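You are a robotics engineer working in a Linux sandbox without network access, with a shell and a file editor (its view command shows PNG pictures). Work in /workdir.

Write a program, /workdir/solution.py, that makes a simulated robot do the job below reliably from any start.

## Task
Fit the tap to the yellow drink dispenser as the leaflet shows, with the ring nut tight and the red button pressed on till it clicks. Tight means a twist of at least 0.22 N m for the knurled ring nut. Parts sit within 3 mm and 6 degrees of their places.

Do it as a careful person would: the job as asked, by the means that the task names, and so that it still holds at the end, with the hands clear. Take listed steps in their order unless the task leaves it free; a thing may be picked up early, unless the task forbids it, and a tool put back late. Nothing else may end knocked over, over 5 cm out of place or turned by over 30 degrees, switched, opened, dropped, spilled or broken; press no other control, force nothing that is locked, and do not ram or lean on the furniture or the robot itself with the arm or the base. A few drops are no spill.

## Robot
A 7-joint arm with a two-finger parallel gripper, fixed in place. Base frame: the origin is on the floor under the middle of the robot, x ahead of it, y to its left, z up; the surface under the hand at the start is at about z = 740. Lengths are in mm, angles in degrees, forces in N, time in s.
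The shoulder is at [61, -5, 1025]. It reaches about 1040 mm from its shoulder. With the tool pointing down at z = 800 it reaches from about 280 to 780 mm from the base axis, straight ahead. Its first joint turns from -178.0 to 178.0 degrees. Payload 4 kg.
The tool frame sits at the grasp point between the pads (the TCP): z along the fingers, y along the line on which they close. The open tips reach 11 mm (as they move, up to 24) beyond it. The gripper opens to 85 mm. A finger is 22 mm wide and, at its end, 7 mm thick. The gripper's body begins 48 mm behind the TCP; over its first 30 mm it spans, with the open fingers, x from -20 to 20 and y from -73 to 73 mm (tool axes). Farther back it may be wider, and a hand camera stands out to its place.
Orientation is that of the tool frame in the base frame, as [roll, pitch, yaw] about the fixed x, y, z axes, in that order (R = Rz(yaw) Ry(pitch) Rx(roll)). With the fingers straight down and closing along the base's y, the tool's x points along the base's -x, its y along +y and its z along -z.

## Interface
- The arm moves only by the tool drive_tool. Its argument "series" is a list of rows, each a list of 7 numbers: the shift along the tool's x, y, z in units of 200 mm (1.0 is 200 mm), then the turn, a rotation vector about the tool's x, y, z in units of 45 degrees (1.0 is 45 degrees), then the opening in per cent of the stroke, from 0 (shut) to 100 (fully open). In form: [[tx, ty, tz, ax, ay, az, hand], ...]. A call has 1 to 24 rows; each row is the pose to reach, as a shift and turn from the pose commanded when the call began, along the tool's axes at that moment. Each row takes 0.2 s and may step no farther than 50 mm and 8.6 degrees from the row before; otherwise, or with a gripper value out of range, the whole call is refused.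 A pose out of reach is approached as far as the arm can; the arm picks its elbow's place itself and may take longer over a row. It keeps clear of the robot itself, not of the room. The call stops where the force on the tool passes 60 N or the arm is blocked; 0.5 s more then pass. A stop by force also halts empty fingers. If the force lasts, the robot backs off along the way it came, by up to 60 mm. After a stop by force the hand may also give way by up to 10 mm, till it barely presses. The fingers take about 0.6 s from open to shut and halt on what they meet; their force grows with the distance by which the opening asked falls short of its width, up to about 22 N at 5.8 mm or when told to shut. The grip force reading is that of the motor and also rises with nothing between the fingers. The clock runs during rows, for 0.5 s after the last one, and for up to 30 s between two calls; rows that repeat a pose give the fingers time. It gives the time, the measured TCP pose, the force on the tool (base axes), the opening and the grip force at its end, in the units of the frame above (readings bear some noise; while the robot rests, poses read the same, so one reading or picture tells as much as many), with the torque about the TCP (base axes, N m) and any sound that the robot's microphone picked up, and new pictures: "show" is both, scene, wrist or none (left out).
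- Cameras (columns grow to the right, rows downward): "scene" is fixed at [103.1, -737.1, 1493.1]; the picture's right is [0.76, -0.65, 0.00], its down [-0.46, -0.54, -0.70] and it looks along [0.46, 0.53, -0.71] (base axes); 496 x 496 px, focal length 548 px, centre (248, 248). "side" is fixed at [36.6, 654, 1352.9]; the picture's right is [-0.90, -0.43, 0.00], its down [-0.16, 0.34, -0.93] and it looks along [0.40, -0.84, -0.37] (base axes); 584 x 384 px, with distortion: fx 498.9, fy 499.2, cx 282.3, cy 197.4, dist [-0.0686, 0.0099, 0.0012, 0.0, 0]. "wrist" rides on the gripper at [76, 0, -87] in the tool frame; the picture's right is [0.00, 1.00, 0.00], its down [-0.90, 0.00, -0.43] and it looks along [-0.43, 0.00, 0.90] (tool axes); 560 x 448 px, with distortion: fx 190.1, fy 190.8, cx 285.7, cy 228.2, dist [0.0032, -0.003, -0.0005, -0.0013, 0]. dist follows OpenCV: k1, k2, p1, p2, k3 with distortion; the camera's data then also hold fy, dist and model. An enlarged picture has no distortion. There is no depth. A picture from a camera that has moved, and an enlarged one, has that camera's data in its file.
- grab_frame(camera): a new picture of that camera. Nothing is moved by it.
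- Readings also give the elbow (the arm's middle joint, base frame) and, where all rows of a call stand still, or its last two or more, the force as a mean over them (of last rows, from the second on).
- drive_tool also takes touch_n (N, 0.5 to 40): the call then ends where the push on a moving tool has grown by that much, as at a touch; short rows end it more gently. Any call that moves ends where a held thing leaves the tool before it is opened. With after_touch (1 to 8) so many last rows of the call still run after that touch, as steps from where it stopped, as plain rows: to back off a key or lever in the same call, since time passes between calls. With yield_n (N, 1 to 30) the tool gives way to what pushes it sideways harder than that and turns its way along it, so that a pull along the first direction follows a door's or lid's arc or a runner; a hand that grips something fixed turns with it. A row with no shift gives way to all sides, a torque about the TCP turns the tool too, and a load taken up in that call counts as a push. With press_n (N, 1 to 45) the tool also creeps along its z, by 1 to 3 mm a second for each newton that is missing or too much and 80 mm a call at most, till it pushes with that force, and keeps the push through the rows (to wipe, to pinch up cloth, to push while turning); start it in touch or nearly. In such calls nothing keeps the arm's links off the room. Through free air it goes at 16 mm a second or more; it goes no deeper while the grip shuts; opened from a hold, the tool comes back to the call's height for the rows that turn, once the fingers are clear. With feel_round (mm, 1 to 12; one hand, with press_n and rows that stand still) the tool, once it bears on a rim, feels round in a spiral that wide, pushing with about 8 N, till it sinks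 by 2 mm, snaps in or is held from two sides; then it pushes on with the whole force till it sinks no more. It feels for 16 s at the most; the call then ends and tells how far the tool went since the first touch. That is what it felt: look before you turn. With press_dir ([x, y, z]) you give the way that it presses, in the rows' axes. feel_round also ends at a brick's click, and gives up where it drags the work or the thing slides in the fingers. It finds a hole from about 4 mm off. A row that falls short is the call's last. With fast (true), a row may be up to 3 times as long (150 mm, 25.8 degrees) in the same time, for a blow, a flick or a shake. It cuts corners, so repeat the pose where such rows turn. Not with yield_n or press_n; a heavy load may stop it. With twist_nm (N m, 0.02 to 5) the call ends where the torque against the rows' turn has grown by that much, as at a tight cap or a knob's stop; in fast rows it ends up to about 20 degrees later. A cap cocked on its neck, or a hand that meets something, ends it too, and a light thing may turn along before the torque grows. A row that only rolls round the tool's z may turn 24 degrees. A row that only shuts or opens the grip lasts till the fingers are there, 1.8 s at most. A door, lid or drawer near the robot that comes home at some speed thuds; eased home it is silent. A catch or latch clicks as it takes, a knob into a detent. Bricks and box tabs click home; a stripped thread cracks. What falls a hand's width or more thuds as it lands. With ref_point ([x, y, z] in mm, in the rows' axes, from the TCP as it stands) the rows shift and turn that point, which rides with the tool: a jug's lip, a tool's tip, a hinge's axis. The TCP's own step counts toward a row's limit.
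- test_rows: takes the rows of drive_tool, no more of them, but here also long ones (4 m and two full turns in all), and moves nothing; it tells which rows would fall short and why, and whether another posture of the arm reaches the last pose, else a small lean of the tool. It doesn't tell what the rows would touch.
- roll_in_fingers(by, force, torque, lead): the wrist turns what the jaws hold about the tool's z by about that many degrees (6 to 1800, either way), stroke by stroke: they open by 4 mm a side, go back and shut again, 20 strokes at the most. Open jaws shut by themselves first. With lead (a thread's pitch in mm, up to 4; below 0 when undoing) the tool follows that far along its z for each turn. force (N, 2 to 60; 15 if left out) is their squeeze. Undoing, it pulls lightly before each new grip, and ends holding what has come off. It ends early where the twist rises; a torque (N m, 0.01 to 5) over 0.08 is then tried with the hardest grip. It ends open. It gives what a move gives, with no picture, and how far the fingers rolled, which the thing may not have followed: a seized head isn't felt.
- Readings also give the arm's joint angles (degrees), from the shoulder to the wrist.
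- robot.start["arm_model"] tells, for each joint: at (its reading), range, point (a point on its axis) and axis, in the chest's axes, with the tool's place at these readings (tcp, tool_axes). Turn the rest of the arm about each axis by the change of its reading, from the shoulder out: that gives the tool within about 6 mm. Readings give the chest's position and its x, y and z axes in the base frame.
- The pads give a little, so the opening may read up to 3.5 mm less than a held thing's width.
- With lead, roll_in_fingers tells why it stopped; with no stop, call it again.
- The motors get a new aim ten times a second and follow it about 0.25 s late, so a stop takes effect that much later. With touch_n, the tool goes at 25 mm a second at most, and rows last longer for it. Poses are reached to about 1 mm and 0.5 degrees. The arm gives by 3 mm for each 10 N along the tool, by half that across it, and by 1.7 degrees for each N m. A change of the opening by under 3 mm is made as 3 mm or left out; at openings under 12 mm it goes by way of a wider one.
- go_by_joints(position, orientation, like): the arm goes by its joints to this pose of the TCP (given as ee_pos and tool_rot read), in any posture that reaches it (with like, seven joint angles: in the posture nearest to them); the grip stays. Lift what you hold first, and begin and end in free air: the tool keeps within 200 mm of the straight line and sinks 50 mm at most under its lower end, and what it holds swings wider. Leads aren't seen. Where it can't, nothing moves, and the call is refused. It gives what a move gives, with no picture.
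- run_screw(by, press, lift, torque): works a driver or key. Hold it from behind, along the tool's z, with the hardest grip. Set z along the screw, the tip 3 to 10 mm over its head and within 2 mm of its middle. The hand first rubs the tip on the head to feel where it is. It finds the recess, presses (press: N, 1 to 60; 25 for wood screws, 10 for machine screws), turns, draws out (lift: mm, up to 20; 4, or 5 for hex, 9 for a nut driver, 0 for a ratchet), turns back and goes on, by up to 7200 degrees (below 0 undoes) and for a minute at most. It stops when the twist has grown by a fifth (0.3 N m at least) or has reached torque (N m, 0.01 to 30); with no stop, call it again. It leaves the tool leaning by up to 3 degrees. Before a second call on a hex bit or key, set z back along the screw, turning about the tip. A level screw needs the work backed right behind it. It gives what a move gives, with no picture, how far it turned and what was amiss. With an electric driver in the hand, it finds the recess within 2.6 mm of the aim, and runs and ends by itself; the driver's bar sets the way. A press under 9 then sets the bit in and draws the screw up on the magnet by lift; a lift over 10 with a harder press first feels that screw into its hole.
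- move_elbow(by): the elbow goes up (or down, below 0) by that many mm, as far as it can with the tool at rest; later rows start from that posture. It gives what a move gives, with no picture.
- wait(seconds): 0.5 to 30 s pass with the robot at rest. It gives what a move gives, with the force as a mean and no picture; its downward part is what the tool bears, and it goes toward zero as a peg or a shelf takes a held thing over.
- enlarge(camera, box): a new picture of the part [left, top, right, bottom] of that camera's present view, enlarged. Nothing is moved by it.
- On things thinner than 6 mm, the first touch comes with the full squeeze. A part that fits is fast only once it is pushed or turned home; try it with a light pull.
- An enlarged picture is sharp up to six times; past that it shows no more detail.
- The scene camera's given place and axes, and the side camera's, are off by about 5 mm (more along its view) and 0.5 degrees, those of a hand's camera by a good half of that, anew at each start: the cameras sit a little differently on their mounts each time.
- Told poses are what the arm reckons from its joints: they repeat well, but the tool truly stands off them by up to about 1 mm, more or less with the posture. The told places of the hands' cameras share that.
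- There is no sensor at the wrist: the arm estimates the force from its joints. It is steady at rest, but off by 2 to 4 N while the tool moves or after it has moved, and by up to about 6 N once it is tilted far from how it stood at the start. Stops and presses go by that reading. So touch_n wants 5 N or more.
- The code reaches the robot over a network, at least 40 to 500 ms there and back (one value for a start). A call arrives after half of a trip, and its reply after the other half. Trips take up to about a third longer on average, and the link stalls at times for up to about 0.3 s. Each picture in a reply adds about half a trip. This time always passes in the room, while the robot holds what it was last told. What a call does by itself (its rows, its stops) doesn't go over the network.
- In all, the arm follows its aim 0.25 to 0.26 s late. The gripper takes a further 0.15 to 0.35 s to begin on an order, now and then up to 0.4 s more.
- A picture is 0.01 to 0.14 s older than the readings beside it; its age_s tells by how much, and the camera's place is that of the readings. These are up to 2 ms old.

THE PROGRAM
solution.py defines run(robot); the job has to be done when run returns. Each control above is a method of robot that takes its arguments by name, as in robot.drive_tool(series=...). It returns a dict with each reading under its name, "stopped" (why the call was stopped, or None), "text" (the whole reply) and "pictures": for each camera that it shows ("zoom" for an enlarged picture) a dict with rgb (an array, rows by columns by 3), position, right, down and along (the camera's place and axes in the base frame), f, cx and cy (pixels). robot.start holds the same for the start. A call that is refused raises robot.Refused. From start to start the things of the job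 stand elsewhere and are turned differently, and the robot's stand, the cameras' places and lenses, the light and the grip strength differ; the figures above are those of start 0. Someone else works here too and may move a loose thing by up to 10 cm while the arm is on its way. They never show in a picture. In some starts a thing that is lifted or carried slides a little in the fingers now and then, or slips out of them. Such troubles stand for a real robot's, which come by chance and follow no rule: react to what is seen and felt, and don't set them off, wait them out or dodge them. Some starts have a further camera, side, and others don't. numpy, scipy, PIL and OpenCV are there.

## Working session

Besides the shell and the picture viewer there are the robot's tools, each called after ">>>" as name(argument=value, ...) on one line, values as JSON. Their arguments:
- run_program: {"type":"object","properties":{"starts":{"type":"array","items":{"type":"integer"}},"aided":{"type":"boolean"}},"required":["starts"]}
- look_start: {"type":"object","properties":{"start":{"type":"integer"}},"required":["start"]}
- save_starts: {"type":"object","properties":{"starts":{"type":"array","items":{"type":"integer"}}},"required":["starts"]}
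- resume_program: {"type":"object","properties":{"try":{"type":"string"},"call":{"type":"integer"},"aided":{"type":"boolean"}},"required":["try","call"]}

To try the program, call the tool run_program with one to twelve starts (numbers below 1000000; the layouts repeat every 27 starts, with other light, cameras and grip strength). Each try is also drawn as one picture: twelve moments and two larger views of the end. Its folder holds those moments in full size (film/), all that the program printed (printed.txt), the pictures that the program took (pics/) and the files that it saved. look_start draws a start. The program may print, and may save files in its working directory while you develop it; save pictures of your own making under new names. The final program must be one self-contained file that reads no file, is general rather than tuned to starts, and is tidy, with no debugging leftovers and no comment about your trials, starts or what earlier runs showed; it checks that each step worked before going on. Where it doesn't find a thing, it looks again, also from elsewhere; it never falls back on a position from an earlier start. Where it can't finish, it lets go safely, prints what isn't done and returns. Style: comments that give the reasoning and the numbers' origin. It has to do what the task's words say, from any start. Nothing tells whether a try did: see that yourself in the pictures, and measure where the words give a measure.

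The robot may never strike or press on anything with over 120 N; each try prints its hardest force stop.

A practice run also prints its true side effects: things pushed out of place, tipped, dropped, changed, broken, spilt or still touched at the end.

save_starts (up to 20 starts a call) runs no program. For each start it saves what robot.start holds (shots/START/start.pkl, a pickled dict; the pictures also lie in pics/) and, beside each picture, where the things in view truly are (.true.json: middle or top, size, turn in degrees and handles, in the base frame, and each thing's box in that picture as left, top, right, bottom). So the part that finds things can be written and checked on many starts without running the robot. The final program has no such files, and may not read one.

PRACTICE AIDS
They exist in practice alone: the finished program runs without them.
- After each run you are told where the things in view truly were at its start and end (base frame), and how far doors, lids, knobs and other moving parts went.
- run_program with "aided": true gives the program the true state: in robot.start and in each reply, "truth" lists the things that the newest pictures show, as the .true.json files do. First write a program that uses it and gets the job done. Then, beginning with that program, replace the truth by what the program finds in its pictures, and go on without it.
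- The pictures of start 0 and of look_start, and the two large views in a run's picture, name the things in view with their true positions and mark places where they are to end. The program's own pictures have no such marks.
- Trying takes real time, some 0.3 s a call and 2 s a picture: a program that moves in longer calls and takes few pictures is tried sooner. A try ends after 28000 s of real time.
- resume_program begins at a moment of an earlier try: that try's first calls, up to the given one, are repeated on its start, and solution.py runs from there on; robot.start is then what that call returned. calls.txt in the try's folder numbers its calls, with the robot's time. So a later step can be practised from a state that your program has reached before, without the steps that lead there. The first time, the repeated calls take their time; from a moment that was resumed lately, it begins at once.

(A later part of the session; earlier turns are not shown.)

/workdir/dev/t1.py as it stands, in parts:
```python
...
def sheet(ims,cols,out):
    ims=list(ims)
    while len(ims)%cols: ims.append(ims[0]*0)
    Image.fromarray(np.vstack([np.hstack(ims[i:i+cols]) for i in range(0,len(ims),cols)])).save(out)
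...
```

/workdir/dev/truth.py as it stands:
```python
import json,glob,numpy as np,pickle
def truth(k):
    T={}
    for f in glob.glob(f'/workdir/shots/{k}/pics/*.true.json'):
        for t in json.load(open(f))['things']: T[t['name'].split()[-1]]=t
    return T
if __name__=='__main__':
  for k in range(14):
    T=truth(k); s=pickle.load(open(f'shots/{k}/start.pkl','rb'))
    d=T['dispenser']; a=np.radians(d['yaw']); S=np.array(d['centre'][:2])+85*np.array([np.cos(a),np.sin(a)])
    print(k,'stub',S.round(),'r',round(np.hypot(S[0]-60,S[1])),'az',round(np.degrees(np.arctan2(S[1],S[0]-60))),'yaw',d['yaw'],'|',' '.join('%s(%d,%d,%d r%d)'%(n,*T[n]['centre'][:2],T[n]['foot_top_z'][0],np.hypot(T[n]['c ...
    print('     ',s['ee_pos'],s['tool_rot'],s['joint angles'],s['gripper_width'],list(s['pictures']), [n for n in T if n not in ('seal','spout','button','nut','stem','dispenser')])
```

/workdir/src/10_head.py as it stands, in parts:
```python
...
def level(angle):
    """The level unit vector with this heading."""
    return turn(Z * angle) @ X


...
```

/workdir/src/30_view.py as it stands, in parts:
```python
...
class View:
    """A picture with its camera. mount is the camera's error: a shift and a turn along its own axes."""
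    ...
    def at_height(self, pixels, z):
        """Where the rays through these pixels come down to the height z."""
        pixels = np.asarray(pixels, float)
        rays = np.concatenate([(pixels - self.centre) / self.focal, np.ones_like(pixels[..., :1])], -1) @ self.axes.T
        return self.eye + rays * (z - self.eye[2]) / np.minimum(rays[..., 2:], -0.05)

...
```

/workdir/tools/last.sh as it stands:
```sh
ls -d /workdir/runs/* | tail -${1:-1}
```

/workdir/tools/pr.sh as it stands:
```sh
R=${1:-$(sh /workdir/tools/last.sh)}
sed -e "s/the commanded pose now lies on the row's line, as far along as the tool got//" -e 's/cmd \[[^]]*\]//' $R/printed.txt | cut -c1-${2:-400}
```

View /tmp/m.png

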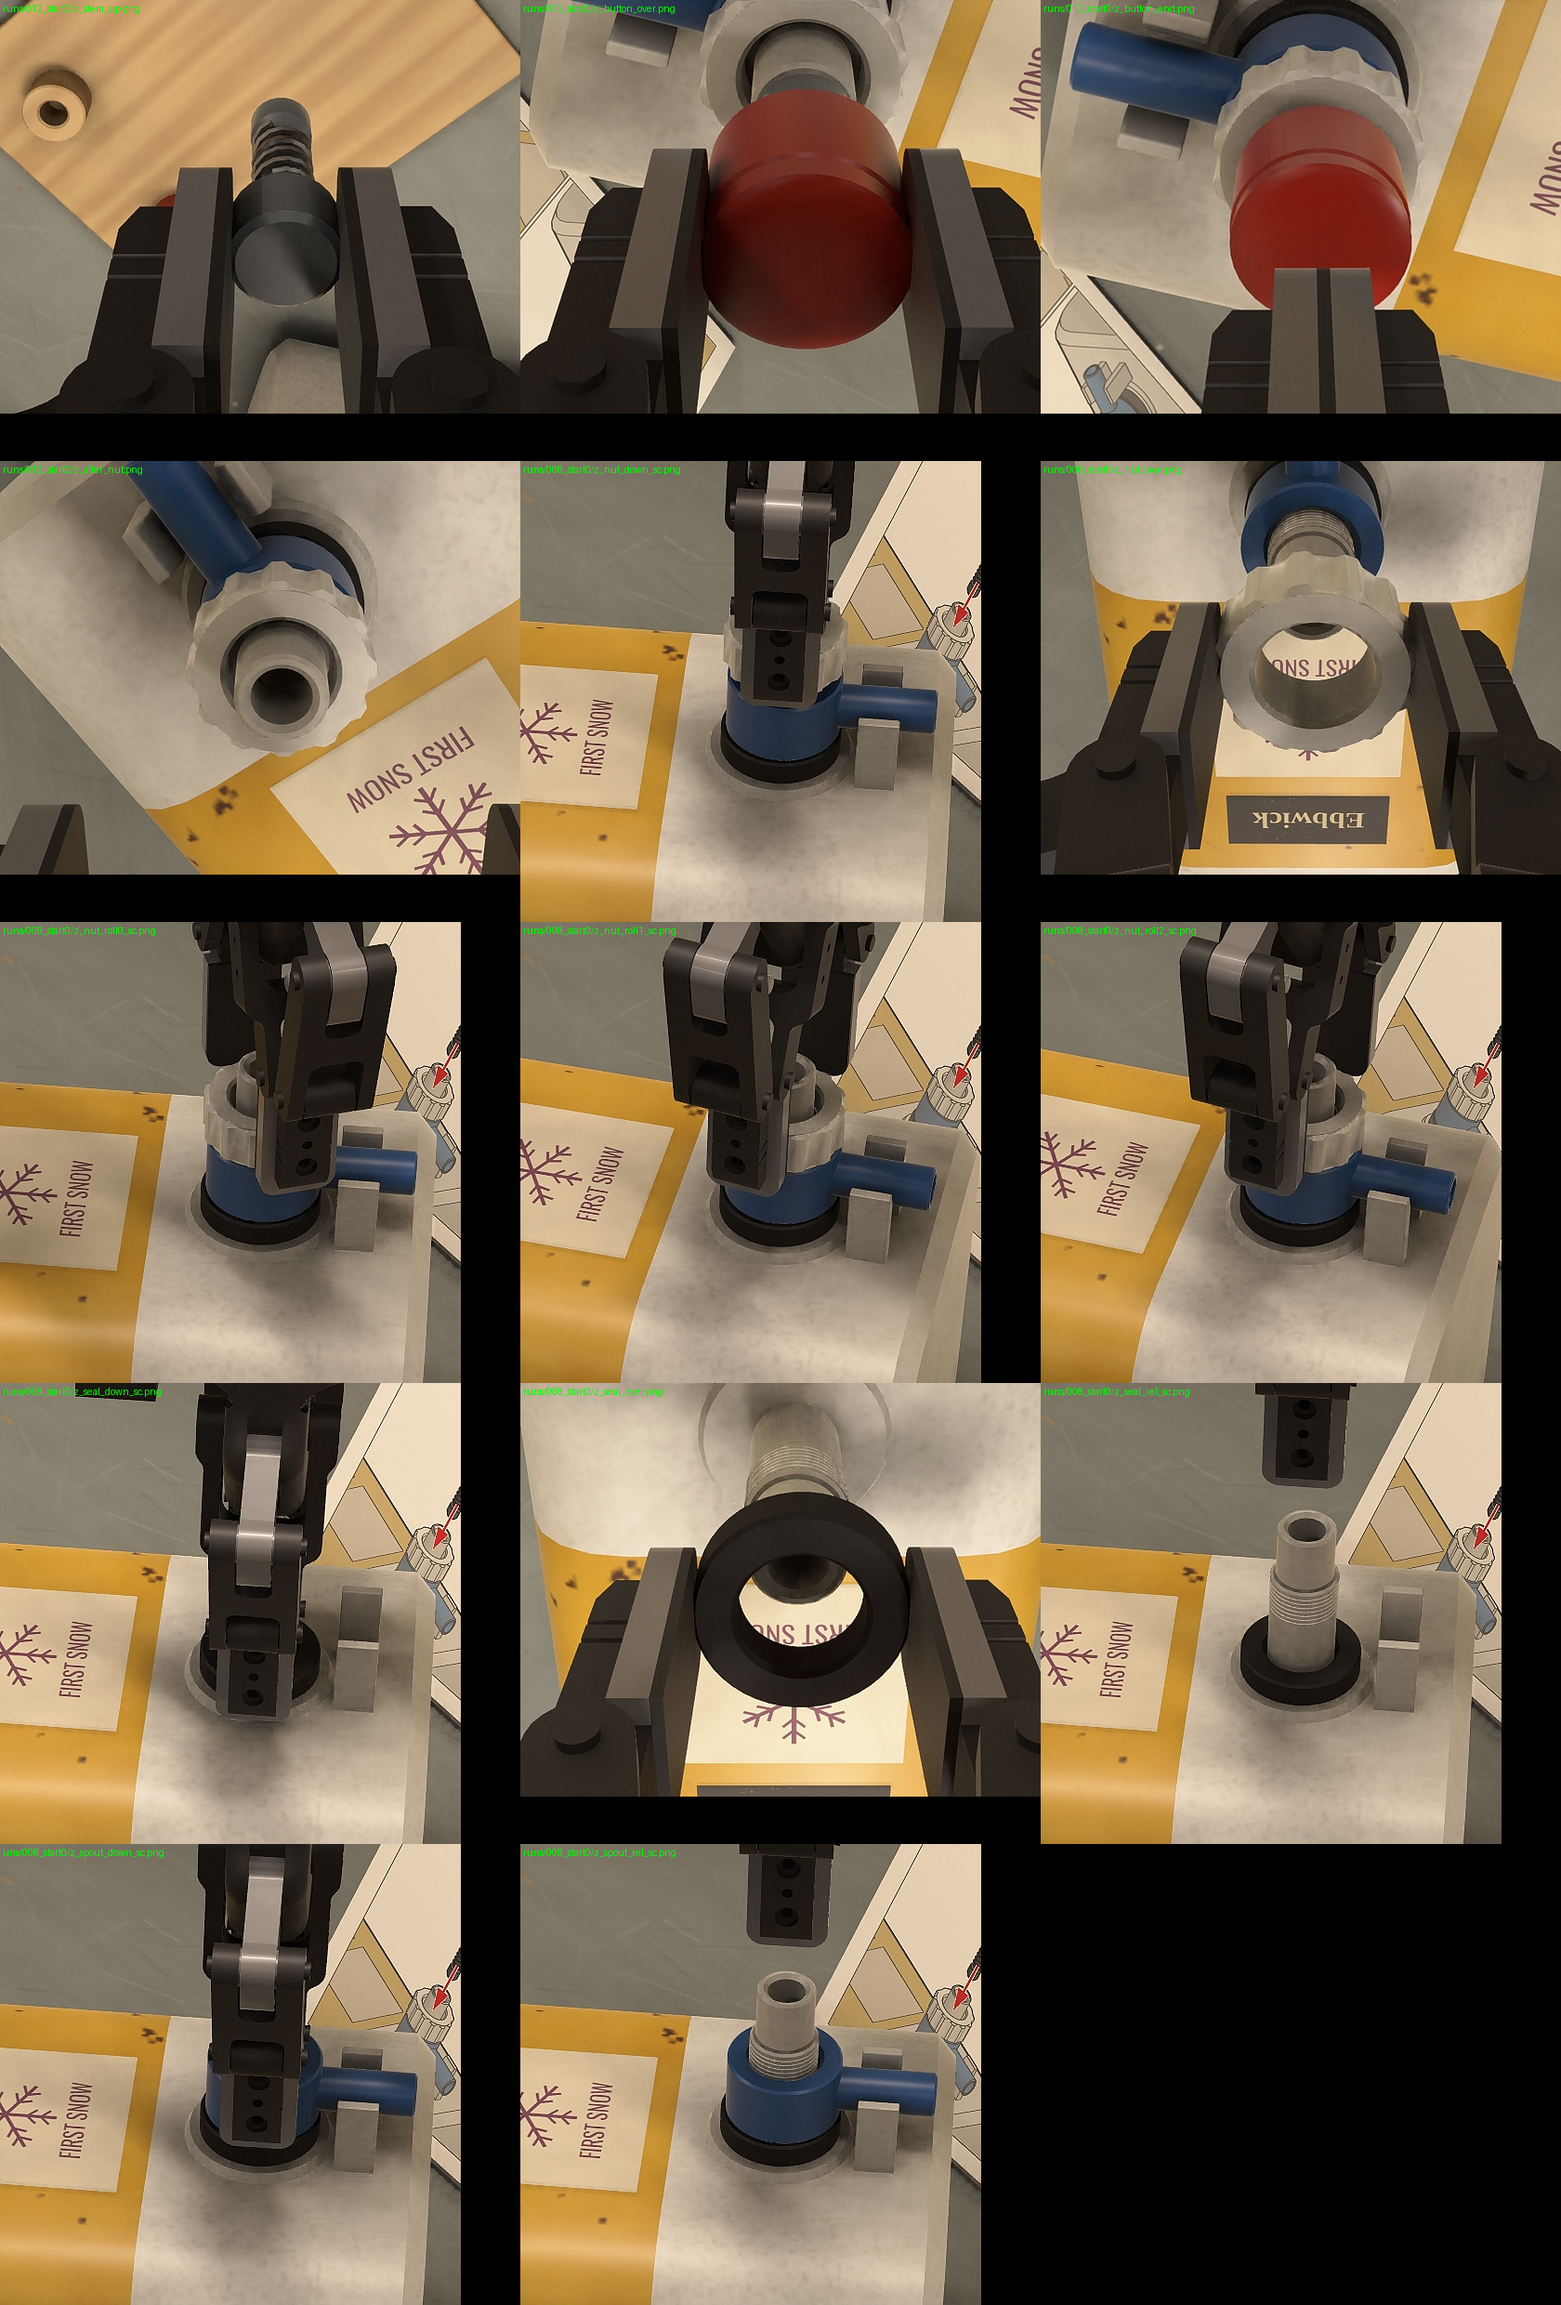

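```bash
cd /workdir; python - <<'E'
import pickle,numpy as np
from scipy.spatial.transform import Rotation as Rot
np.set_printoptions(suppress=True,precision=2,linewidth=200)
for k in range(14):
    s=pickle.load(open(f'shots/{k}/start.pkl','rb')); w=s['pictures']['wrist']
    R=Rot.from_euler('xyz',s['tool_rot'],degrees=True).as_matrix()
    print(k,R.T@(np.array(w['position'])-s['ee_pos']),R.T@w['along'],R.T@w['right'],w['f'],w['cx'],w['cy'],w['rgb'].shape,s['pictures']['scene']['rgb'].shape)
print({k:v for k,v in w.items() if k!='rgb'})
E
for r in 009 010 011; do echo == $r; sed -n '/^def run/,$p' runs/${r}_start0/solution.py | cut -c1-200; sh tools/pr.sh runs/${r}_start0 170 | grep -v truth | tail -32; done
```

```text
0 [ 76.9    0.49 -87.  ] [-0.43  0.    0.9 ] [ 0.  1. -0.] 190.1 285.7 228.2 (448, 560, 3) (496, 496, 3)
1 [ 76.3    0.61 -87.  ] [-0.43  0.    0.9 ] [ 0.  1. -0.] 190.1 285.7 228.2 (448, 560, 3) (496, 496, 3)
2 [ 75.9  -0.1 -87.1] [-0.43  0.    0.9 ] [0. 1. 0.] 190.1 285.7 228.2 (448, 560, 3) (496, 496, 3)
3 [ 76.    0.6 -87. ] [-0.43 -0.    0.9 ] [-0.  1.  0.] 190.1 285.7 228.2 (448, 560, 3) (496, 496, 3)
4 [ 75.95  -0.52 -87.33] [-0.43 -0.    0.9 ] [-0.  1.  0.] 190.1 285.7 228.2 (448, 560, 3) (496, 496, 3)
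5 [ 76.2  -0.3 -86.9] [-0.43 -0.    0.9 ] [-0.  1.  0.] 190.1 285.7 228.2 (448, 560, 3) (496, 496, 3)
6 [ 76.65  -0.42 -87.03] [-0.43  0.    0.9 ] [-0.  1. -0.] 190.1 285.7 228.2 (448, 560, 3) (496, 496, 3)
7 [ 75.9   0.8 -87.1] [-0.43 -0.    0.9 ] [-0.  1.  0.] 190.1 285.7 228.2 (448, 560, 3) (496, 496, 3)
8 [ 75.95  -0.43 -86.93] [-0.43  0.    0.9 ] [ 0.  1. -0.] 190.1 285.7 228.2 (448, 560, 3) (496, 496, 3)
9 [ 75.9   0.2 -87.1] [-0.43 -0.    0.9 ] [0. 1. 0.] 190.1 285.7 228.2 (448, 560, 3) (496, 496, 3)
10 [ 75.8    0.33 -87.  ] [-0.43  0.    0.9 ] [ 0.  1. -0.] 190.1 285.7 228.2 (448, 560, 3) (496, 496, 3)
11 [ 75.8   0.1 -87.1] [-0.43  0.    0.9 ] [-0.  1. -0.] 190.1 285.7 228.2 (448, 560, 3) (496, 496, 3)
12 [ 76.6   0.4 -87.1] [-0.43 -0.    0.9 ] [0. 1. 0.] 190.1 285.7 228.2 (448, 560, 3) (496, 496, 3)
13 [ 76.9   -0.05 -86.9 ] [-0.43  0.    0.9 ] [ 0.  1. -0.] 190.1 285.7 228.2 (448, 560, 3) (496, 496, 3)
{'position': array([ 354.8, -330. , 1142.3]), 'right': array([-0.,  1., -0.]), 'down': array([0.9 , 0.  , 0.43]), 'along': array([ 0.43, -0.  , -0.9 ]), 'f': 190.1, 'cx': 285.7, 'cy': 228.2, 'fy': 190.8, 'dist': array([ 0., -0., -0., -0.,  0.]), 'model': 'radial', 'age_s': 0.032}
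== 009
def run(robot):
    a=Arm(robot); a.hand=a.w/.85
    S=np.array([587.7,-247.85,940.])
    a.move([S[0],S[1],941],down(60)); a.move([S[0],S[1],941],down(100)); a.fine([S[0],S[1],941]); a.show('set')
    a.grip(0); a.show('grip')
    def turn(d,**kw):
        r=a.take(robot.drive_tool(series=[[0,0,0,0,0,d/45,0]]*3,show='wrist',**kw)); a.sync()
        T=truth(r)
        print('turn',d,kw,r['tool_rot'],r['ee_pos'],'F',r['wrist_force'],'T',r['ft_torque'],'w',r['gripper_width'],'nut',T['nut']['yaw'],T['nut']['foot_top_z'],'disp',T['dispenser']['yaw'],T['dispense
    for k in range(7): turn(20)
    for k in range(12): turn(5)
    for k in range(2): turn(-1)
    for k in range(8): turn(3,press_n=20)
set | 148.4 [588.0, -247.9, 940.8] [179.8, 0.2, 118.5]  F [-1.4, 2.8, -1.2] T [-0.39, -0.41, -0.05] w 53.3 0.0 | []
grip | 150.6 [587.7, -248.1, 940.9] [179.6, 0.3, 118.5]  F [-1.7, 3.1, -1.2] T [-0.4, -0.44, -0.01] w 35.3 21.6 | []
turn 20 {} [179.6, 0.2, 118.5] [587.7, -248.1, 940.9] F [-1.6, 3.0, -1.2] T [-0.4, -0.39, 0.0] w 35.3 nut -12.0 [916.0, 930.0] disp -47.0 [531.0, -186.0, 840.0] None []
turn 20 {} [179.6, 0.4, 118.1] [587.5, -248.2, 940.8] F [1.9, 1.7, -0.8] T [-0.4, -0.28, -0.05] w 35.3 nut -13.0 [916.0, 930.0] disp -47.0 [531.0, -186.0, 840.0] None []
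turn 20 {} [179.7, 0.4, 117.9] [587.2, -248.3, 940.8] F [2.7, 1.6, 0.6] T [-0.32, -0.21, -0.02] w 35.3 nut -13.0 [916.0, 930.0] disp -48.0 [530.0, -186.0, 840.0] None []
turn 20 {} [179.3, 0.6, 117.6] [585.9, -248.8, 941.0] F [3.6, 2.7, 0.4] T [-0.49, -0.16, 0.01] w 35.3 nut -14.0 [916.0, 930.0] disp -48.0 [530.0, -186.0, 840.0] None []
turn 20 {} [179.3, 0.8, 117.1] [584.6, -248.4, 940.6] F [3.2, 1.0, 0.7] T [-0.43, -0.11, 0.01] w 35.3 nut -15.0 [916.0, 930.0] disp -48.0 [529.0, -186.0, 840.0] None []
turn 20 {} [179.2, 0.9, 116.7] [583.0, -248.8, 940.8] F [2.2, 0.5, 1.3] T [-0.38, 0.04, 0.08] w 35.3 nut -16.0 [916.0, 930.0] disp -49.0 [528.0, -186.0, 840.0] None []
turn 20 {} [179.3, 0.8, 116.7] [583.0, -248.8, 940.8] F [3.5, -0.6, 1.2] T [-0.37, 0.12, 0.08] w 35.3 nut -16.0 [916.0, 930.0] disp -49.0 [528.0, -186.0, 840.0] None []
turn 5 {} [179.1, 0.7, 116.1] [581.3, -248.5, 940.7] F [3.6, 0.3, 1.6] T [-0.45, 0.0, 0.07] w 35.3 nut -17.0 [916.0, 930.0] disp -49.0 [526.0, -186.0, 840.0] None []
turn 5 {} [179.0, 1.3, 115.7] [580.1, -248.6, 940.7] F [4.3, 0.7, 2.7] T [-0.34, 0.06, 0.14] w 35.3 nut -17.0 [916.0, 930.0] disp -49.0 [526.0, -185.0, 840.0] None []
turn 5 {} [178.9, 1.3, 115.3] [578.9, -248.6, 940.7] F [4.8, 0.2, 2.8] T [-0.29, 0.07, 0.06] w 35.3 nut -18.0 [916.0, 930.0] disp -50.0 [525.0, -185.0, 840.0] None []
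turn 5 {} [178.7, 1.2, 114.9] [577.5, -248.7, 940.6] F [5.3, 0.4, 3.8] T [-0.24, 0.16, -0.01] w 35.3 nut -18.0 [916.0, 930.0] disp -50.0 [524.0, -185.0, 840.0] None []
turn 5 {} [178.6, 1.3, 114.4] [575.7, -249.0, 940.5] F [4.4, 0.0, 2.4] T [-0.22, 0.01, -0.04] w 35.3 nut -19.0 [916.0, 930.0] disp -50.0 [523.0, -185.0, 840.0] None []
turn 5 {} [178.5, 1.3, 114.0] [574.3, -249.2, 940.4] F [4.5, 0.4, 3.6] T [-0.32, 0.14, -0.12] w 35.3 nut -19.0 [916.0, 930.0] disp -51.0 [522.0, -185.0, 840.0] None []
turn 5 {} [178.1, 1.6, 113.6] [573.0, -249.3, 940.2] F [3.6, 1.5, 4.1] T [-0.27, -0.05, -0.04] w 35.3 nut -20.0 [916.0, 930.0] disp -51.0 [521.0, -184.0, 840.0] None []
turn 5 {} [178.1, 1.7, 113.2] [572.2, -249.2, 940.4] F [4.9, 0.6, 2.4] T [-0.32, 0.05, -0.03] w 35.3 nut -20.0 [916.0, 930.0] disp -51.0 [520.0, -184.0, 840.0] None []
turn 5 {} [177.8, 1.7, 112.8] [570.8, -249.2, 940.0] F [5.0, 0.7, 3.8] T [-0.27, 0.11, 0.04] w 35.3 nut -21.0 [916.0, 930.0] disp -52.0 [519.0, -184.0, 840.0] None []
turn 5 {} [177.7, 1.9, 112.4] [569.7, -249.4, 940.1] F [5.0, 0.1, 3.0] T [-0.3, 0.04, 0.0] w 35.3 nut -21.0 [916.0, 930.0] disp -52.0 [519.0, -184.0, 840.0] None []
turn 5 {} [177.5, 1.9, 111.9] [568.4, -249.2, 940.0] F [5.2, 0.6, 3.8] T [-0.42, -0.03, -0.01] w 35.3 nut -22.0 [916.0, 930.0] disp -52.0 [517.0, -183.0, 840.0] None []
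turn 5 {} [177.4, 1.8, 111.9] [567.0, -249.0, 940.0] F [5.7, 1.5, 4.3] T [-0.48, 0.12, -0.03] w 35.3 nut -22.0 [916.0, 930.0] disp -52.0 [516.0, -183.0, 840.0] None []
turn -1 {} [177.5, 1.9, 112.5] [567.0, -249.0, 940.0] F [6.6, 1.4, 4.3] T [-0.42, 0.2, -0.05] w 35.3 nut -21.0 [916.0, 930.0] disp -52.0 [516.0, -183.0, 840.0] None []
turn -1 {} [177.7, 2.0, 113.6] [567.0, -249.0, 939.9] F [6.7, 2.1, 4.3] T [-0.44, 0.25, 0.0] w 35.3 nut -20.0 [916.0, 930.0] disp -52.0 [516.0, -183.0, 840.0] None []
turn 3 {'press_n': 20} [177.0, 2.2, 111.6] [566.8, -249.0, 939.6] F [7.2, 1.1, 12.0] T [-0.4, -0.08, 0.05] w 35.3 nut -22.0 [916.0, 930.0] disp -52.0 [516.0, -183.0, 840.
turn 3 {'press_n': 20} [176.8, 2.3, 111.1] [564.8, -249.0, 939.2] F [6.9, 1.9, 11.8] T [-0.52, -0.01, 0.04] w 35.3 nut -23.0 [916.0, 930.0] disp -53.0 [515.0, -183.0, 840
turn 3 {'press_n': 20} [176.7, 2.3, 110.9] [564.8, -249.0, 939.1] F [8.9, 3.0, 14.1] T [-0.49, 0.12, 0.07] w 35.3 nut -23.0 [916.0, 930.0] disp -53.0 [515.0, -183.0, 840.
turn 3 {'press_n': 20} [176.6, 2.3, 110.5] [563.1, -249.5, 938.7] F [8.7, 1.1, 13.5] T [-0.42, 0.1, 0.11] w 35.5 nut -23.0 [916.0, 930.0] disp -53.0 [514.0, -183.0, 840.0
turn 3 {'press_n': 20} [176.9, 1.8, 110.1] [561.1, -249.4, 937.5] F [6.4, 0.5, 12.4] T [-0.28, 0.14, 0.1] w 35.3 nut -24.0 [916.0, 930.0] disp -54.0 [513.0, -182.0, 840.0
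turn 3 {'press_n': 20} [177.1, 1.8, 109.8] [559.6, -249.0, 935.9] F [5.9, 0.8, 12.0] T [-0.31, 0.08, 0.15] w 35.3 nut -24.0 [916.0, 930.0] disp -54.0 [511.0, -182.0, 840.
turn 3 {'press_n': 20} [176.9, 1.8, 109.8] [559.6, -249.0, 935.8] F [7.9, 0.5, 11.0] T [-0.28, 0.06, 0.14] w 35.3 nut -24.0 [916.0, 930.0] disp -54.0 [511.0, -182.0, 840.
turn 3 {'press_n': 20} [176.9, 2.1, 109.3] [557.2, -249.1, 934.8] F [7.9, 1.2, 11.0] T [-0.26, 0.18, 0.13] w 35.3 nut -25.0 [916.0, 930.0] disp -55.0 [510.0, -182.0, 840.
== 010
def run(robot):
    a=Arm(robot); a.hand=a.w/.85
    S=np.array([587.7,-247.85,940.])
    print(a.q); a.move([S[0],S[1],941],down(-100)); a.move([S[0],S[1],941],down(60)); print(a.q); a.fine([S[0],S[1],941]); a.show('set')
    a.grip(0); a.show('grip')
    def turn(d,**kw):
        r=a.take(robot.drive_tool(series=[[0,0,0,0,0,d/45,0]]*3,show='wrist',**kw)); a.sync()
        T=truth(r)
        print('turn',d,kw,r['tool_rot'],r['ee_pos'],'F',r['wrist_force'],'T',r['ft_torque'],'w',r['gripper_width'],'nut',T['nut']['yaw'],T['nut']['foot_top_z'],'disp',T['dispenser']['yaw'],T['dispense
    for k in range(7): turn(20)
    for k in range(12): turn(5)
    for k in range(2): turn(-1)
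    for k in range(8): turn(3,press_n=20)
[-32.7, 43.2, -15.4, 63.5, 10.6, 74.8, 78.7]
set | 149.1 [587.5, -247.6, 940.9] [-179.8, -0.2, 60.2]  F [0.2, 2.9, -1.6] T [-0.35, -0.2, 0.08] w 53.3 0.0 | []
grip | 150.7 [587.9, -248.0, 941.0] [-179.9, -0.2, 60.2]  F [2.6, 1.6, -2.0] T [-0.38, -0.14, 0.11] w 35.3 22.4 | []
turn 20 {} [-179.9, -0.1, 40.2] [588.1, -248.1, 940.8] F [1.4, -0.3, -1.6] T [-0.11, -0.4, 0.06] w 35.3 nut -32.0 [916.0, 930.0] disp -47.0 [530.0, -186.0, 840.0] None []
turn 20 {} [-179.9, 0.1, 20.3] [587.7, -248.4, 940.6] F [1.0, 0.5, -1.2] T [-0.28, 0.03, 0.0] w 35.3 nut -52.0 [916.0, 930.0] disp -48.0 [530.0, -186.0, 840.0] None []
turn 20 {} [-179.9, 0.0, 0.2] [588.3, -247.7, 940.5] F [0.6, 1.3, -1.3] T [-0.63, -0.33, 0.14] w 35.3 nut -73.0 [915.0, 929.0] disp -47.0 [530.0, -186.0, 840.0] None []
turn 20 {} [-179.7, -0.1, -19.7] [588.2, -247.6, 940.4] F [0.5, -0.2, -0.9] T [-0.16, 0.03, 0.0] w 35.3 nut -92.0 [915.0, 929.0] disp -47.0 [530.0, -185.0, 840.0] None []
turn 20 {} [-179.8, 0.1, -39.8] [587.9, -247.6, 940.3] F [-0.6, 0.8, -1.0] T [-0.1, -0.54, 0.02] w 35.3 nut -113.0 [915.0, 929.0] disp -47.0 [530.0, -185.0, 840.0] None [
turn 20 {} [-179.9, 0.1, -59.7] [587.9, -247.9, 940.5] F [-1.4, 1.7, -0.2] T [-0.17, -0.46, 0.08] w 35.3 nut -133.0 [915.0, 929.0] disp -47.0 [530.0, -185.0, 840.0] None 
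turn 20 {} [-180.0, 0.1, -79.9] [587.8, -247.9, 940.5] F [-1.4, 1.4, 0.4] T [-0.12, -0.42, 0.06] w 35.3 nut -153.0 [915.0, 929.0] disp -47.0 [530.0, -185.0, 840.0] None [
turn 5 {} [180.0, 0.1, -84.8] [587.7, -248.0, 940.4] F [-1.2, 2.3, 0.2] T [-0.21, -0.43, 0.05] w 35.3 nut -158.0 [915.0, 929.0] disp -47.0 [530.0, -185.0, 840.0] None []
turn 5 {} [-180.0, 0.1, -89.7] [587.7, -248.0, 940.4] F [-0.4, 1.8, 0.5] T [-0.16, -0.2, 0.05] w 35.3 nut -163.0 [915.0, 929.0] disp -47.0 [530.0, -185.0, 840.0] None []
turn 5 {} [179.9, 0.1, -95.0] [587.7, -248.0, 940.4] F [0.1, 2.3, -1.7] T [-0.36, -0.15, 0.13] w 35.3 nut -168.0 [915.0, 929.0] disp -47.0 [530.0, -185.0, 840.0] None []
turn 5 {} [179.9, 0.1, -99.7] [587.6, -248.0, 940.4] F [0.9, 2.4, -1.0] T [-0.31, -0.1, 0.06] w 35.3 nut -173.0 [915.0, 929.0] disp -47.0 [530.0, -185.0, 840.0] None []
turn 5 {} [179.9, 0.1, -104.5] [587.6, -248.0, 940.4] F [-0.8, 1.8, -0.6] T [-0.33, -0.21, 0.22] w 35.3 nut -177.0 [915.0, 929.0] disp -47.0 [530.0, -185.0, 840.0] None [
turn 5 {} [179.9, 0.1, -109.9] [587.5, -247.9, 940.4] F [-0.1, 2.7, -0.7] T [-0.34, -0.07, 0.17] w 35.3 nut 177.0 [915.0, 929.0] disp -47.0 [530.0, -185.0, 840.0] None []
turn 5 {} [180.0, 0.1, -114.6] [587.4, -247.9, 940.4] F [1.3, 3.0, -0.1] T [-0.52, 0.13, 0.13] w 35.3 nut 172.0 [915.0, 929.0] disp -47.0 [530.0, -185.0, 840.0] None []
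turn 5 {} [-179.9, 0.1, -119.5] [587.4, -247.9, 940.4] F [0.1, 2.7, -0.1] T [-0.42, -0.02, 0.1] w 35.3 nut 168.0 [915.0, 929.0] disp -47.0 [530.0, -185.0, 840.0] None []
turn 5 {} [179.9, 0.1, -124.8] [587.4, -247.9, 940.4] F [-0.4, 2.6, 0.3] T [-0.3, -0.16, 0.01] w 35.3 nut 162.0 [915.0, 929.0] disp -47.0 [530.0, -185.0, 840.0] None []
turn 5 {} [179.9, 0.0, -129.7] [587.4, -247.8, 940.4] F [0.5, 1.5, -3.5] T [-0.12, 0.0, 0.2] w 35.3 nut 157.0 [915.0, 929.0] disp -47.0 [530.0, -185.0, 840.0] None []
turn 5 {} [179.8, 0.0, -134.4] [587.3, -247.6, 940.3] F [-1.2, 3.1, -3.5] T [-0.48, -0.16, 0.03] w 35.3 nut 153.0 [915.0, 929.0] disp -47.0 [530.0, -185.0, 840.0] None []
turn 5 {} [179.7, -0.2, -139.3] [587.7, -247.4, 940.4] F [-2.9, 2.7, -4.5] T [-0.71, -0.25, 0.27] w 35.3 nut 148.0 [915.0, 929.0] disp -48.0 [531.0, -185.0, 840.0] None [
turn -1 {} [179.6, 0.0, -139.0] [587.8, -247.4, 940.3] F [-0.5, 4.0, -4.2] T [-0.6, -0.21, -0.01] w 34.8 nut 148.0 [915.0, 929.0] disp -47.0 [531.0, -185.0, 840.0] None [
turn -1 {} [179.6, 0.0, -138.2] [587.8, -247.3, 940.4] F [-0.9, 4.4, -4.7] T [-0.68, -0.21, -0.06] w 34.8 nut 148.0 [915.0, 929.0] disp -47.0 [531.0, -185.0, 840.0] None 
turn 3 {'press_n': 20} [-180.0, 0.3, -140.3] [587.7, -247.3, 940.0] F [-2.7, 5.7, 17.7] T [-0.33, 0.02, 0.2] w 34.8 nut 146.0 [915.0, 929.0] disp -47.0 [531.0, -185.0, 84
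turn 3 {'press_n': 20} [-179.9, 0.4, -143.4] [587.7, -247.2, 933.7] F [-4.5, 6.1, 15.6] T [-0.29, -0.36, 0.2] w 35.3 nut 146.0 [915.0, 929.0] disp -47.0 [531.0, -185.0, 8
turn 3 {'press_n': 20} [-179.8, 0.5, -146.1] [587.8, -247.1, 933.2] F [-3.2, 5.3, 18.1] T [-0.18, -0.07, 0.26] w 35.3 nut 144.0 [915.0, 929.0] disp -47.0 [531.0, -185.0, 
turn 3 {'press_n': 20} [-179.4, 0.4, -149.4] [587.9, -247.3, 932.8] F [-2.8, 7.4, 20.7] T [-0.43, -0.08, 0.42] w 35.3 nut 141.0 [915.0, 929.0] disp -47.0 [531.0, -185.0, 
turn 3 {'press_n': 20} [-179.4, 0.5, -152.1] [588.2, -247.5, 932.7] F [-1.6, 5.5, 20.6] T [-0.34, -0.34, 0.45] w 35.3 nut 138.0 [915.0, 929.0] disp -48.0 [531.0, -185.0, 
turn 3 {'press_n': 20} [-179.4, 0.7, -155.2] [588.3, -247.4, 932.6] F [-2.6, 5.7, 20.5] T [-0.45, -0.47, 0.5] w 35.5 nut 135.0 [915.0, 929.0] disp -48.0 [531.0, -185.0, 8
turn 3 {'press_n': 20} [-179.3, 0.6, -157.7] [588.7, -247.2, 932.7] F [-3.0, 5.5, 20.2] T [-0.36, -0.47, 0.47] w 35.5 nut 134.0 [915.0, 929.0] disp -48.0 [531.0, -185.0, 
turn 3 {'press_n': 20} [-179.3, 0.7, -160.9] [589.3, -246.8, 932.7] F [-1.2, 4.6, 19.6] T [-0.27, -0.42, 0.53] w 35.5 nut 133.0 [915.0, 929.0] disp -48.0 [532.0, -185.0, 
== 011
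def run(robot):
    a=Arm(robot); a.hand=a.w/.85
    S=np.array([587.7,-247.85,940.])
    a.move([S[0],S[1],941],down(-100)); a.move([S[0],S[1],941],down(60)); a.fine([S[0],S[1],941])
    a.grip(0)
    a.move([S[0],S[1],940.6],down(-40)); a.grip(50); a.move([S[0],S[1],940.6],down(60)); a.fine([S[0],S[1],940.4]); a.grip(0); a.show('grip')
    def turn(d,n,**kw):
        Ts=[]
        for k in range(n):
            r=a.take(robot.drive_tool(series=[[0,0,0,0,0,d/45,0]],**kw)); a.sync(); Ts.append(r['ft_torque'][2])
        T=truth(robot.grab_frame(camera='wrist'))
        print('turn',d,kw,r['tool_rot'],r['ee_pos'],'F',r['wrist_force'],'Tz %.3f'%np.mean(Ts),Ts,'w',r['gripper_width'],'nut',T['nut']['yaw'],'disp',T['dispenser']['yaw'],T['dispenser']['centre'],[l 
    for k in range(4): turn(3,5)
    for k in range(12): turn(1.5,5)
    for k in range(5): turn(1.5,5,press_n=9)
grip | 167.2 [588.0, -247.7, 939.3] [-179.9, 0.0, 60.0]  F [0.7, 1.4, 0.5] T [-0.26, -0.1, 0.08] w 35.5 21.8 | []
turn 3 {} [-179.7, 0.0, 45.3] [588.1, -247.8, 939.3] F [-0.4, 3.0, -3.9] Tz 0.150 [0.06, 0.13, 0.16, 0.17, 0.23] w 35.5 nut -127.0 disp -48.0 [530.0, -186.0, 840.0] []
turn 3 {} [-179.7, 0.0, 30.5] [588.4, -247.9, 939.2] F [-0.5, 2.5, -3.3] Tz 0.072 [0.18, 0.1, -0.01, 0.02, 0.07] w 35.5 nut -141.0 disp -47.0 [530.0, -186.0, 840.0] []
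turn 3 {} [-179.7, 0.0, 15.2] [588.1, -248.2, 939.4] F [0.8, 2.6, -2.9] Tz 0.120 [0.14, 0.16, 0.07, 0.13, 0.1] w 35.5 nut -156.0 disp -47.0 [530.0, -186.0, 840.0] []
turn 3 {} [-179.8, 0.0, 0.3] [587.5, -248.1, 939.8] F [1.2, 1.3, -2.5] Tz 0.072 [0.09, 0.08, 0.11, 0.05, 0.03] w 35.5 nut -171.0 disp -48.0 [530.0, -186.0, 840.0] []
turn 1.5 {} [-179.8, 0.1, -7.1] [587.8, -248.5, 939.5] F [0.3, 0.9, -2.7] Tz 0.086 [0.09, 0.1, 0.09, 0.11, 0.04] w 35.5 nut -177.0 disp -48.0 [530.0, -186.0, 840.0] []
turn 1.5 {} [-179.9, 0.0, -14.6] [587.9, -248.6, 940.0] F [0.0, 1.2, -0.9] Tz 0.030 [0.03, 0.03, 0.06, 0.02, 0.01] w 35.3 nut 178.0 disp -47.0 [530.0, -186.0, 840.0] []
turn 1.5 {} [180.0, 0.3, -22.2] [588.0, -248.2, 939.7] F [0.2, 2.1, -0.4] Tz 0.044 [0.06, -0.02, 0.03, 0.05, 0.1] w 34.8 nut 171.0 disp -47.0 [530.0, -186.0, 840.0] []
turn 1.5 {} [179.9, 0.2, -29.6] [588.0, -248.2, 939.8] F [-0.4, 2.5, -2.2] Tz 0.046 [0.04, 0.03, 0.07, 0.02, 0.07] w 34.8 nut 164.0 disp -47.0 [530.0, -186.0, 840.0] []
turn 1.5 {} [180.0, 0.2, -37.2] [588.0, -248.4, 939.9] F [-0.2, 1.6, -1.3] Tz 0.190 [0.17, 0.12, 0.18, 0.27, 0.21] w 34.8 nut 156.0 disp -47.0 [530.0, -186.0, 840.0] []
turn 1.5 {} [179.8, 0.3, -44.6] [587.9, -248.8, 939.9] F [-1.1, 1.3, -1.2] Tz 0.256 [0.27, 0.2, 0.18, 0.32, 0.31] w 34.8 nut 149.0 disp -48.0 [530.0, -186.0, 840.0] []
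turn 1.5 {} [179.8, 0.1, -51.7] [588.0, -248.2, 940.3] F [-3.2, 1.4, -1.2] Tz 0.290 [0.26, 0.28, 0.35, 0.27, 0.29] w 34.8 nut 143.0 disp -50.0 [532.0, -184.0, 840.0] []
turn 1.5 {} [180.0, 0.2, -59.2] [587.2, -247.9, 940.3] F [-2.7, 2.2, -1.6] Tz 0.254 [0.25, 0.23, 0.23, 0.29, 0.27] w 34.8 nut 136.0 disp -55.0 [538.0, -178.0, 840.0] []
turn 1.5 {} [179.9, 0.5, -66.8] [587.8, -247.7, 940.6] F [-3.0, 1.5, -1.4] Tz 0.260 [0.25, 0.25, 0.24, 0.34, 0.22] w 34.8 nut 129.0 disp -61.0 [546.0, -173.0, 840.0] []
turn 1.5 {} [179.9, 0.3, -74.4] [587.6, -248.3, 940.6] F [-2.5, 2.4, -2.2] Tz 0.180 [0.07, 0.21, 0.23, 0.22, 0.17] w 34.8 nut 122.0 disp -67.0 [555.0, -169.0, 840.0] []
turn 1.5 {} [179.7, 0.2, -81.9] [587.7, -247.7, 940.5] F [-2.7, 2.4, -1.8] Tz 0.238 [0.18, 0.25, 0.16, 0.3, 0.3] w 34.8 nut 115.0 disp -74.0 [564.0, -166.0, 840.0] []
turn 1.5 {} [179.7, 0.3, -89.1] [587.6, -247.9, 940.5] F [-3.1, 3.5, -2.3] Tz 0.308 [0.3, 0.3, 0.3, 0.36, 0.28] w 35.3 nut 108.0 disp -80.0 [572.0, -164.0, 840.0] []
turn 1.5 {'press_n': 9} [179.8, -0.1, -97.1] [587.7, -248.9, 938.9] F [-5.9, 3.8, 8.3] Tz 0.394 [0.41, 0.44, 0.38, 0.38, 0.36] w 35.5 nut 107.0 disp -80.0 [574.0, -164.0,
turn 1.5 {'press_n': 9} [180.0, -0.1, -104.5] [587.4, -249.3, 936.5] F [-4.8, 3.0, 8.7] Tz 0.282 [0.42, 0.32, 0.21, 0.26, 0.2] w 36.0 nut 106.0 disp -80.0 [574.0, -164.0,
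turn 1.5 {'press_n': 9} [179.7, -0.1, -112.1] [587.1, -249.4, 934.4] F [-4.0, 1.9, 8.1] Tz 0.242 [0.23, 0.28, 0.2, 0.23, 0.27] w 35.5 nut 106.0 disp -80.0 [574.0, -164.0,
turn 1.5 {'press_n': 9} [180.0, -0.1, -119.1] [586.9, -249.2, 933.2] F [-4.7, 2.0, 7.3] Tz 0.250 [0.15, 0.06, 0.32, 0.36, 0.36] w 34.8 nut 105.0 disp -80.0 [574.0, -164.0
turn 1.5 {'press_n': 9} [179.9, 0.2, -126.6] [587.8, -248.4, 932.2] F [-3.0, 2.4, 7.6] Tz 0.458 [0.42, 0.42, 0.55, 0.45, 0.45] w 35.3 nut 103.0 disp -82.0 [578.0, -163.0,
```

```bash
cd /workdir; cat > dev/t2.py <<'E'
import sys; sys.path.insert(0,'/workdir/dev')
exec(open('/workdir/dev/t1.py').read().split("if __name__")[0])
from truth import truth
def yellow_patch(view, z):
    r, g, b = np.moveaxis(cv2.GaussianBlur(view.rgb, (0, 0), 1.2), 2, 0)
    yellowness = (g - b) / (np.maximum(r, g) + 15)
    mask = yellowness > max(0.3, 0.78 * np.percentile(yellowness, 99.7))
    contours = cv2.findContours(mask.astype(np.uint8), cv2.RETR_EXTERNAL, cv2.CHAIN_APPROX_SIMPLE)[0]
    if not contours: return None,mask,0,0
    pts=view.at_height(max(contours, key=cv2.contourArea)[:, 0], z)
    middle, size, _ = cv2.minAreaRect(pts[:, :2].astype(np.float32))
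    return np.array([*middle, z]),mask,size,np.percentile(yellowness, 99.7)
ims=[]
for k in range(14):
    s=pickle.load(open(f'shots/{k}/start.pkl','rb')); d=truth(k)['dispenser']
    B=np.array(d['centre'][:2])-8*level(d['yaw'])[:2]
    out=[]
    for c in ('scene','wrist','side'):
        v=View(s['pictures'][c]); p,m,size,pc=yellow_patch(v,860 if c!='wrist' else 875)
        out.append(f"{c} {None if p is None else (p[:2]-B).round()} {np.round(size)} {pc:.2f}")
        im=v.rgb.astype(np.uint8).copy(); im[m]=(255,0,255)
        if c!='side': ims.append(cv2.resize(im,(280,250)))
    print(k,' | '.join(out))
sheet(ims,6,'/tmp/a.png')
E
python dev/t2.py
```

```text
0 scene [-57. -69.] [128. 111.] 0.44 | wrist [-34. -34.] [ 42. 111.] 0.42 | side [-68. 103.] [85. 99.] 0.42
1 scene [-54. -26.] [252. 117.] 0.43 | wrist [-3.  2.] [134. 111.] 0.46 | side [35. 18.] [289. 130.] 0.43
2 scene [-84. -56.] [212.  64.] 0.42 | wrist [-52. -29.] [261.  90.] 0.41 | side [-109. -992.] [116.  60.] 0.40
3 scene [-43.  27.] [118.  50.] 0.44 | wrist [-29.  15.] [125. 206.] 0.44 | side [-114.   32.] [413.  87.] 0.43
4 scene [ 5. -6.] [142. 124.] 0.45 | wrist [-90. -32.] [ 75. 106.] 0.43 | side [-104.  -26.] [503. 118.] 0.43
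5 scene [  6. -21.] [139. 118.] 0.45 | wrist [-48. -11.] [114. 247.] 0.39 | side [-132.  -26.] [434. 102.] 0.41
6 scene [16. 32.] [146. 149.] 0.42 | wrist [-66.  42.] [109.  61.] 0.45 | side [ -172. -1010.] [ 84. 183.] 0.38
7 scene [-57.   9.] [123. 276.] 0.44 | wrist [-124.   26.] [104. 158.] 0.45 | side [ 11. 124.] [89. 84.] 0.43
8 scene [-21. -10.] [216. 135.] 0.43 | wrist [-0.  5.] [136. 110.] 0.45 | side [-126.  -71.] [433.  85.] 0.42
9 scene [ 12. -10.] [146. 130.] 0.46 | wrist [ -74. -806.] [ 90. 138.] 0.42 | side [-59. -63.] [423. 114.] 0.45
10 scene [-39. -43.] [308. 132.] 0.44 | wrist [40. 23.] [162. 115.] 0.47 | side [-710. -525.] [133.  89.] 0.38
11 scene [ 1. 11.] [145. 122.] 0.46 | wrist [ -27. -862.] [221. 188.] 0.38 | side [-62. -85.] [388.  58.] 0.30
12 scene [10. -5.] [143. 119.] 0.45 | wrist [-82. -14.] [ 94. 242.] 0.43 | side [-128.  -74.] [207. 107.] 0.44
13 scene [44.  1.] [134. 142.] 0.40 | wrist [-16.  19.] [110.  83.] 0.44 | side [-14. -99.] [509.  62.] 0.32
```

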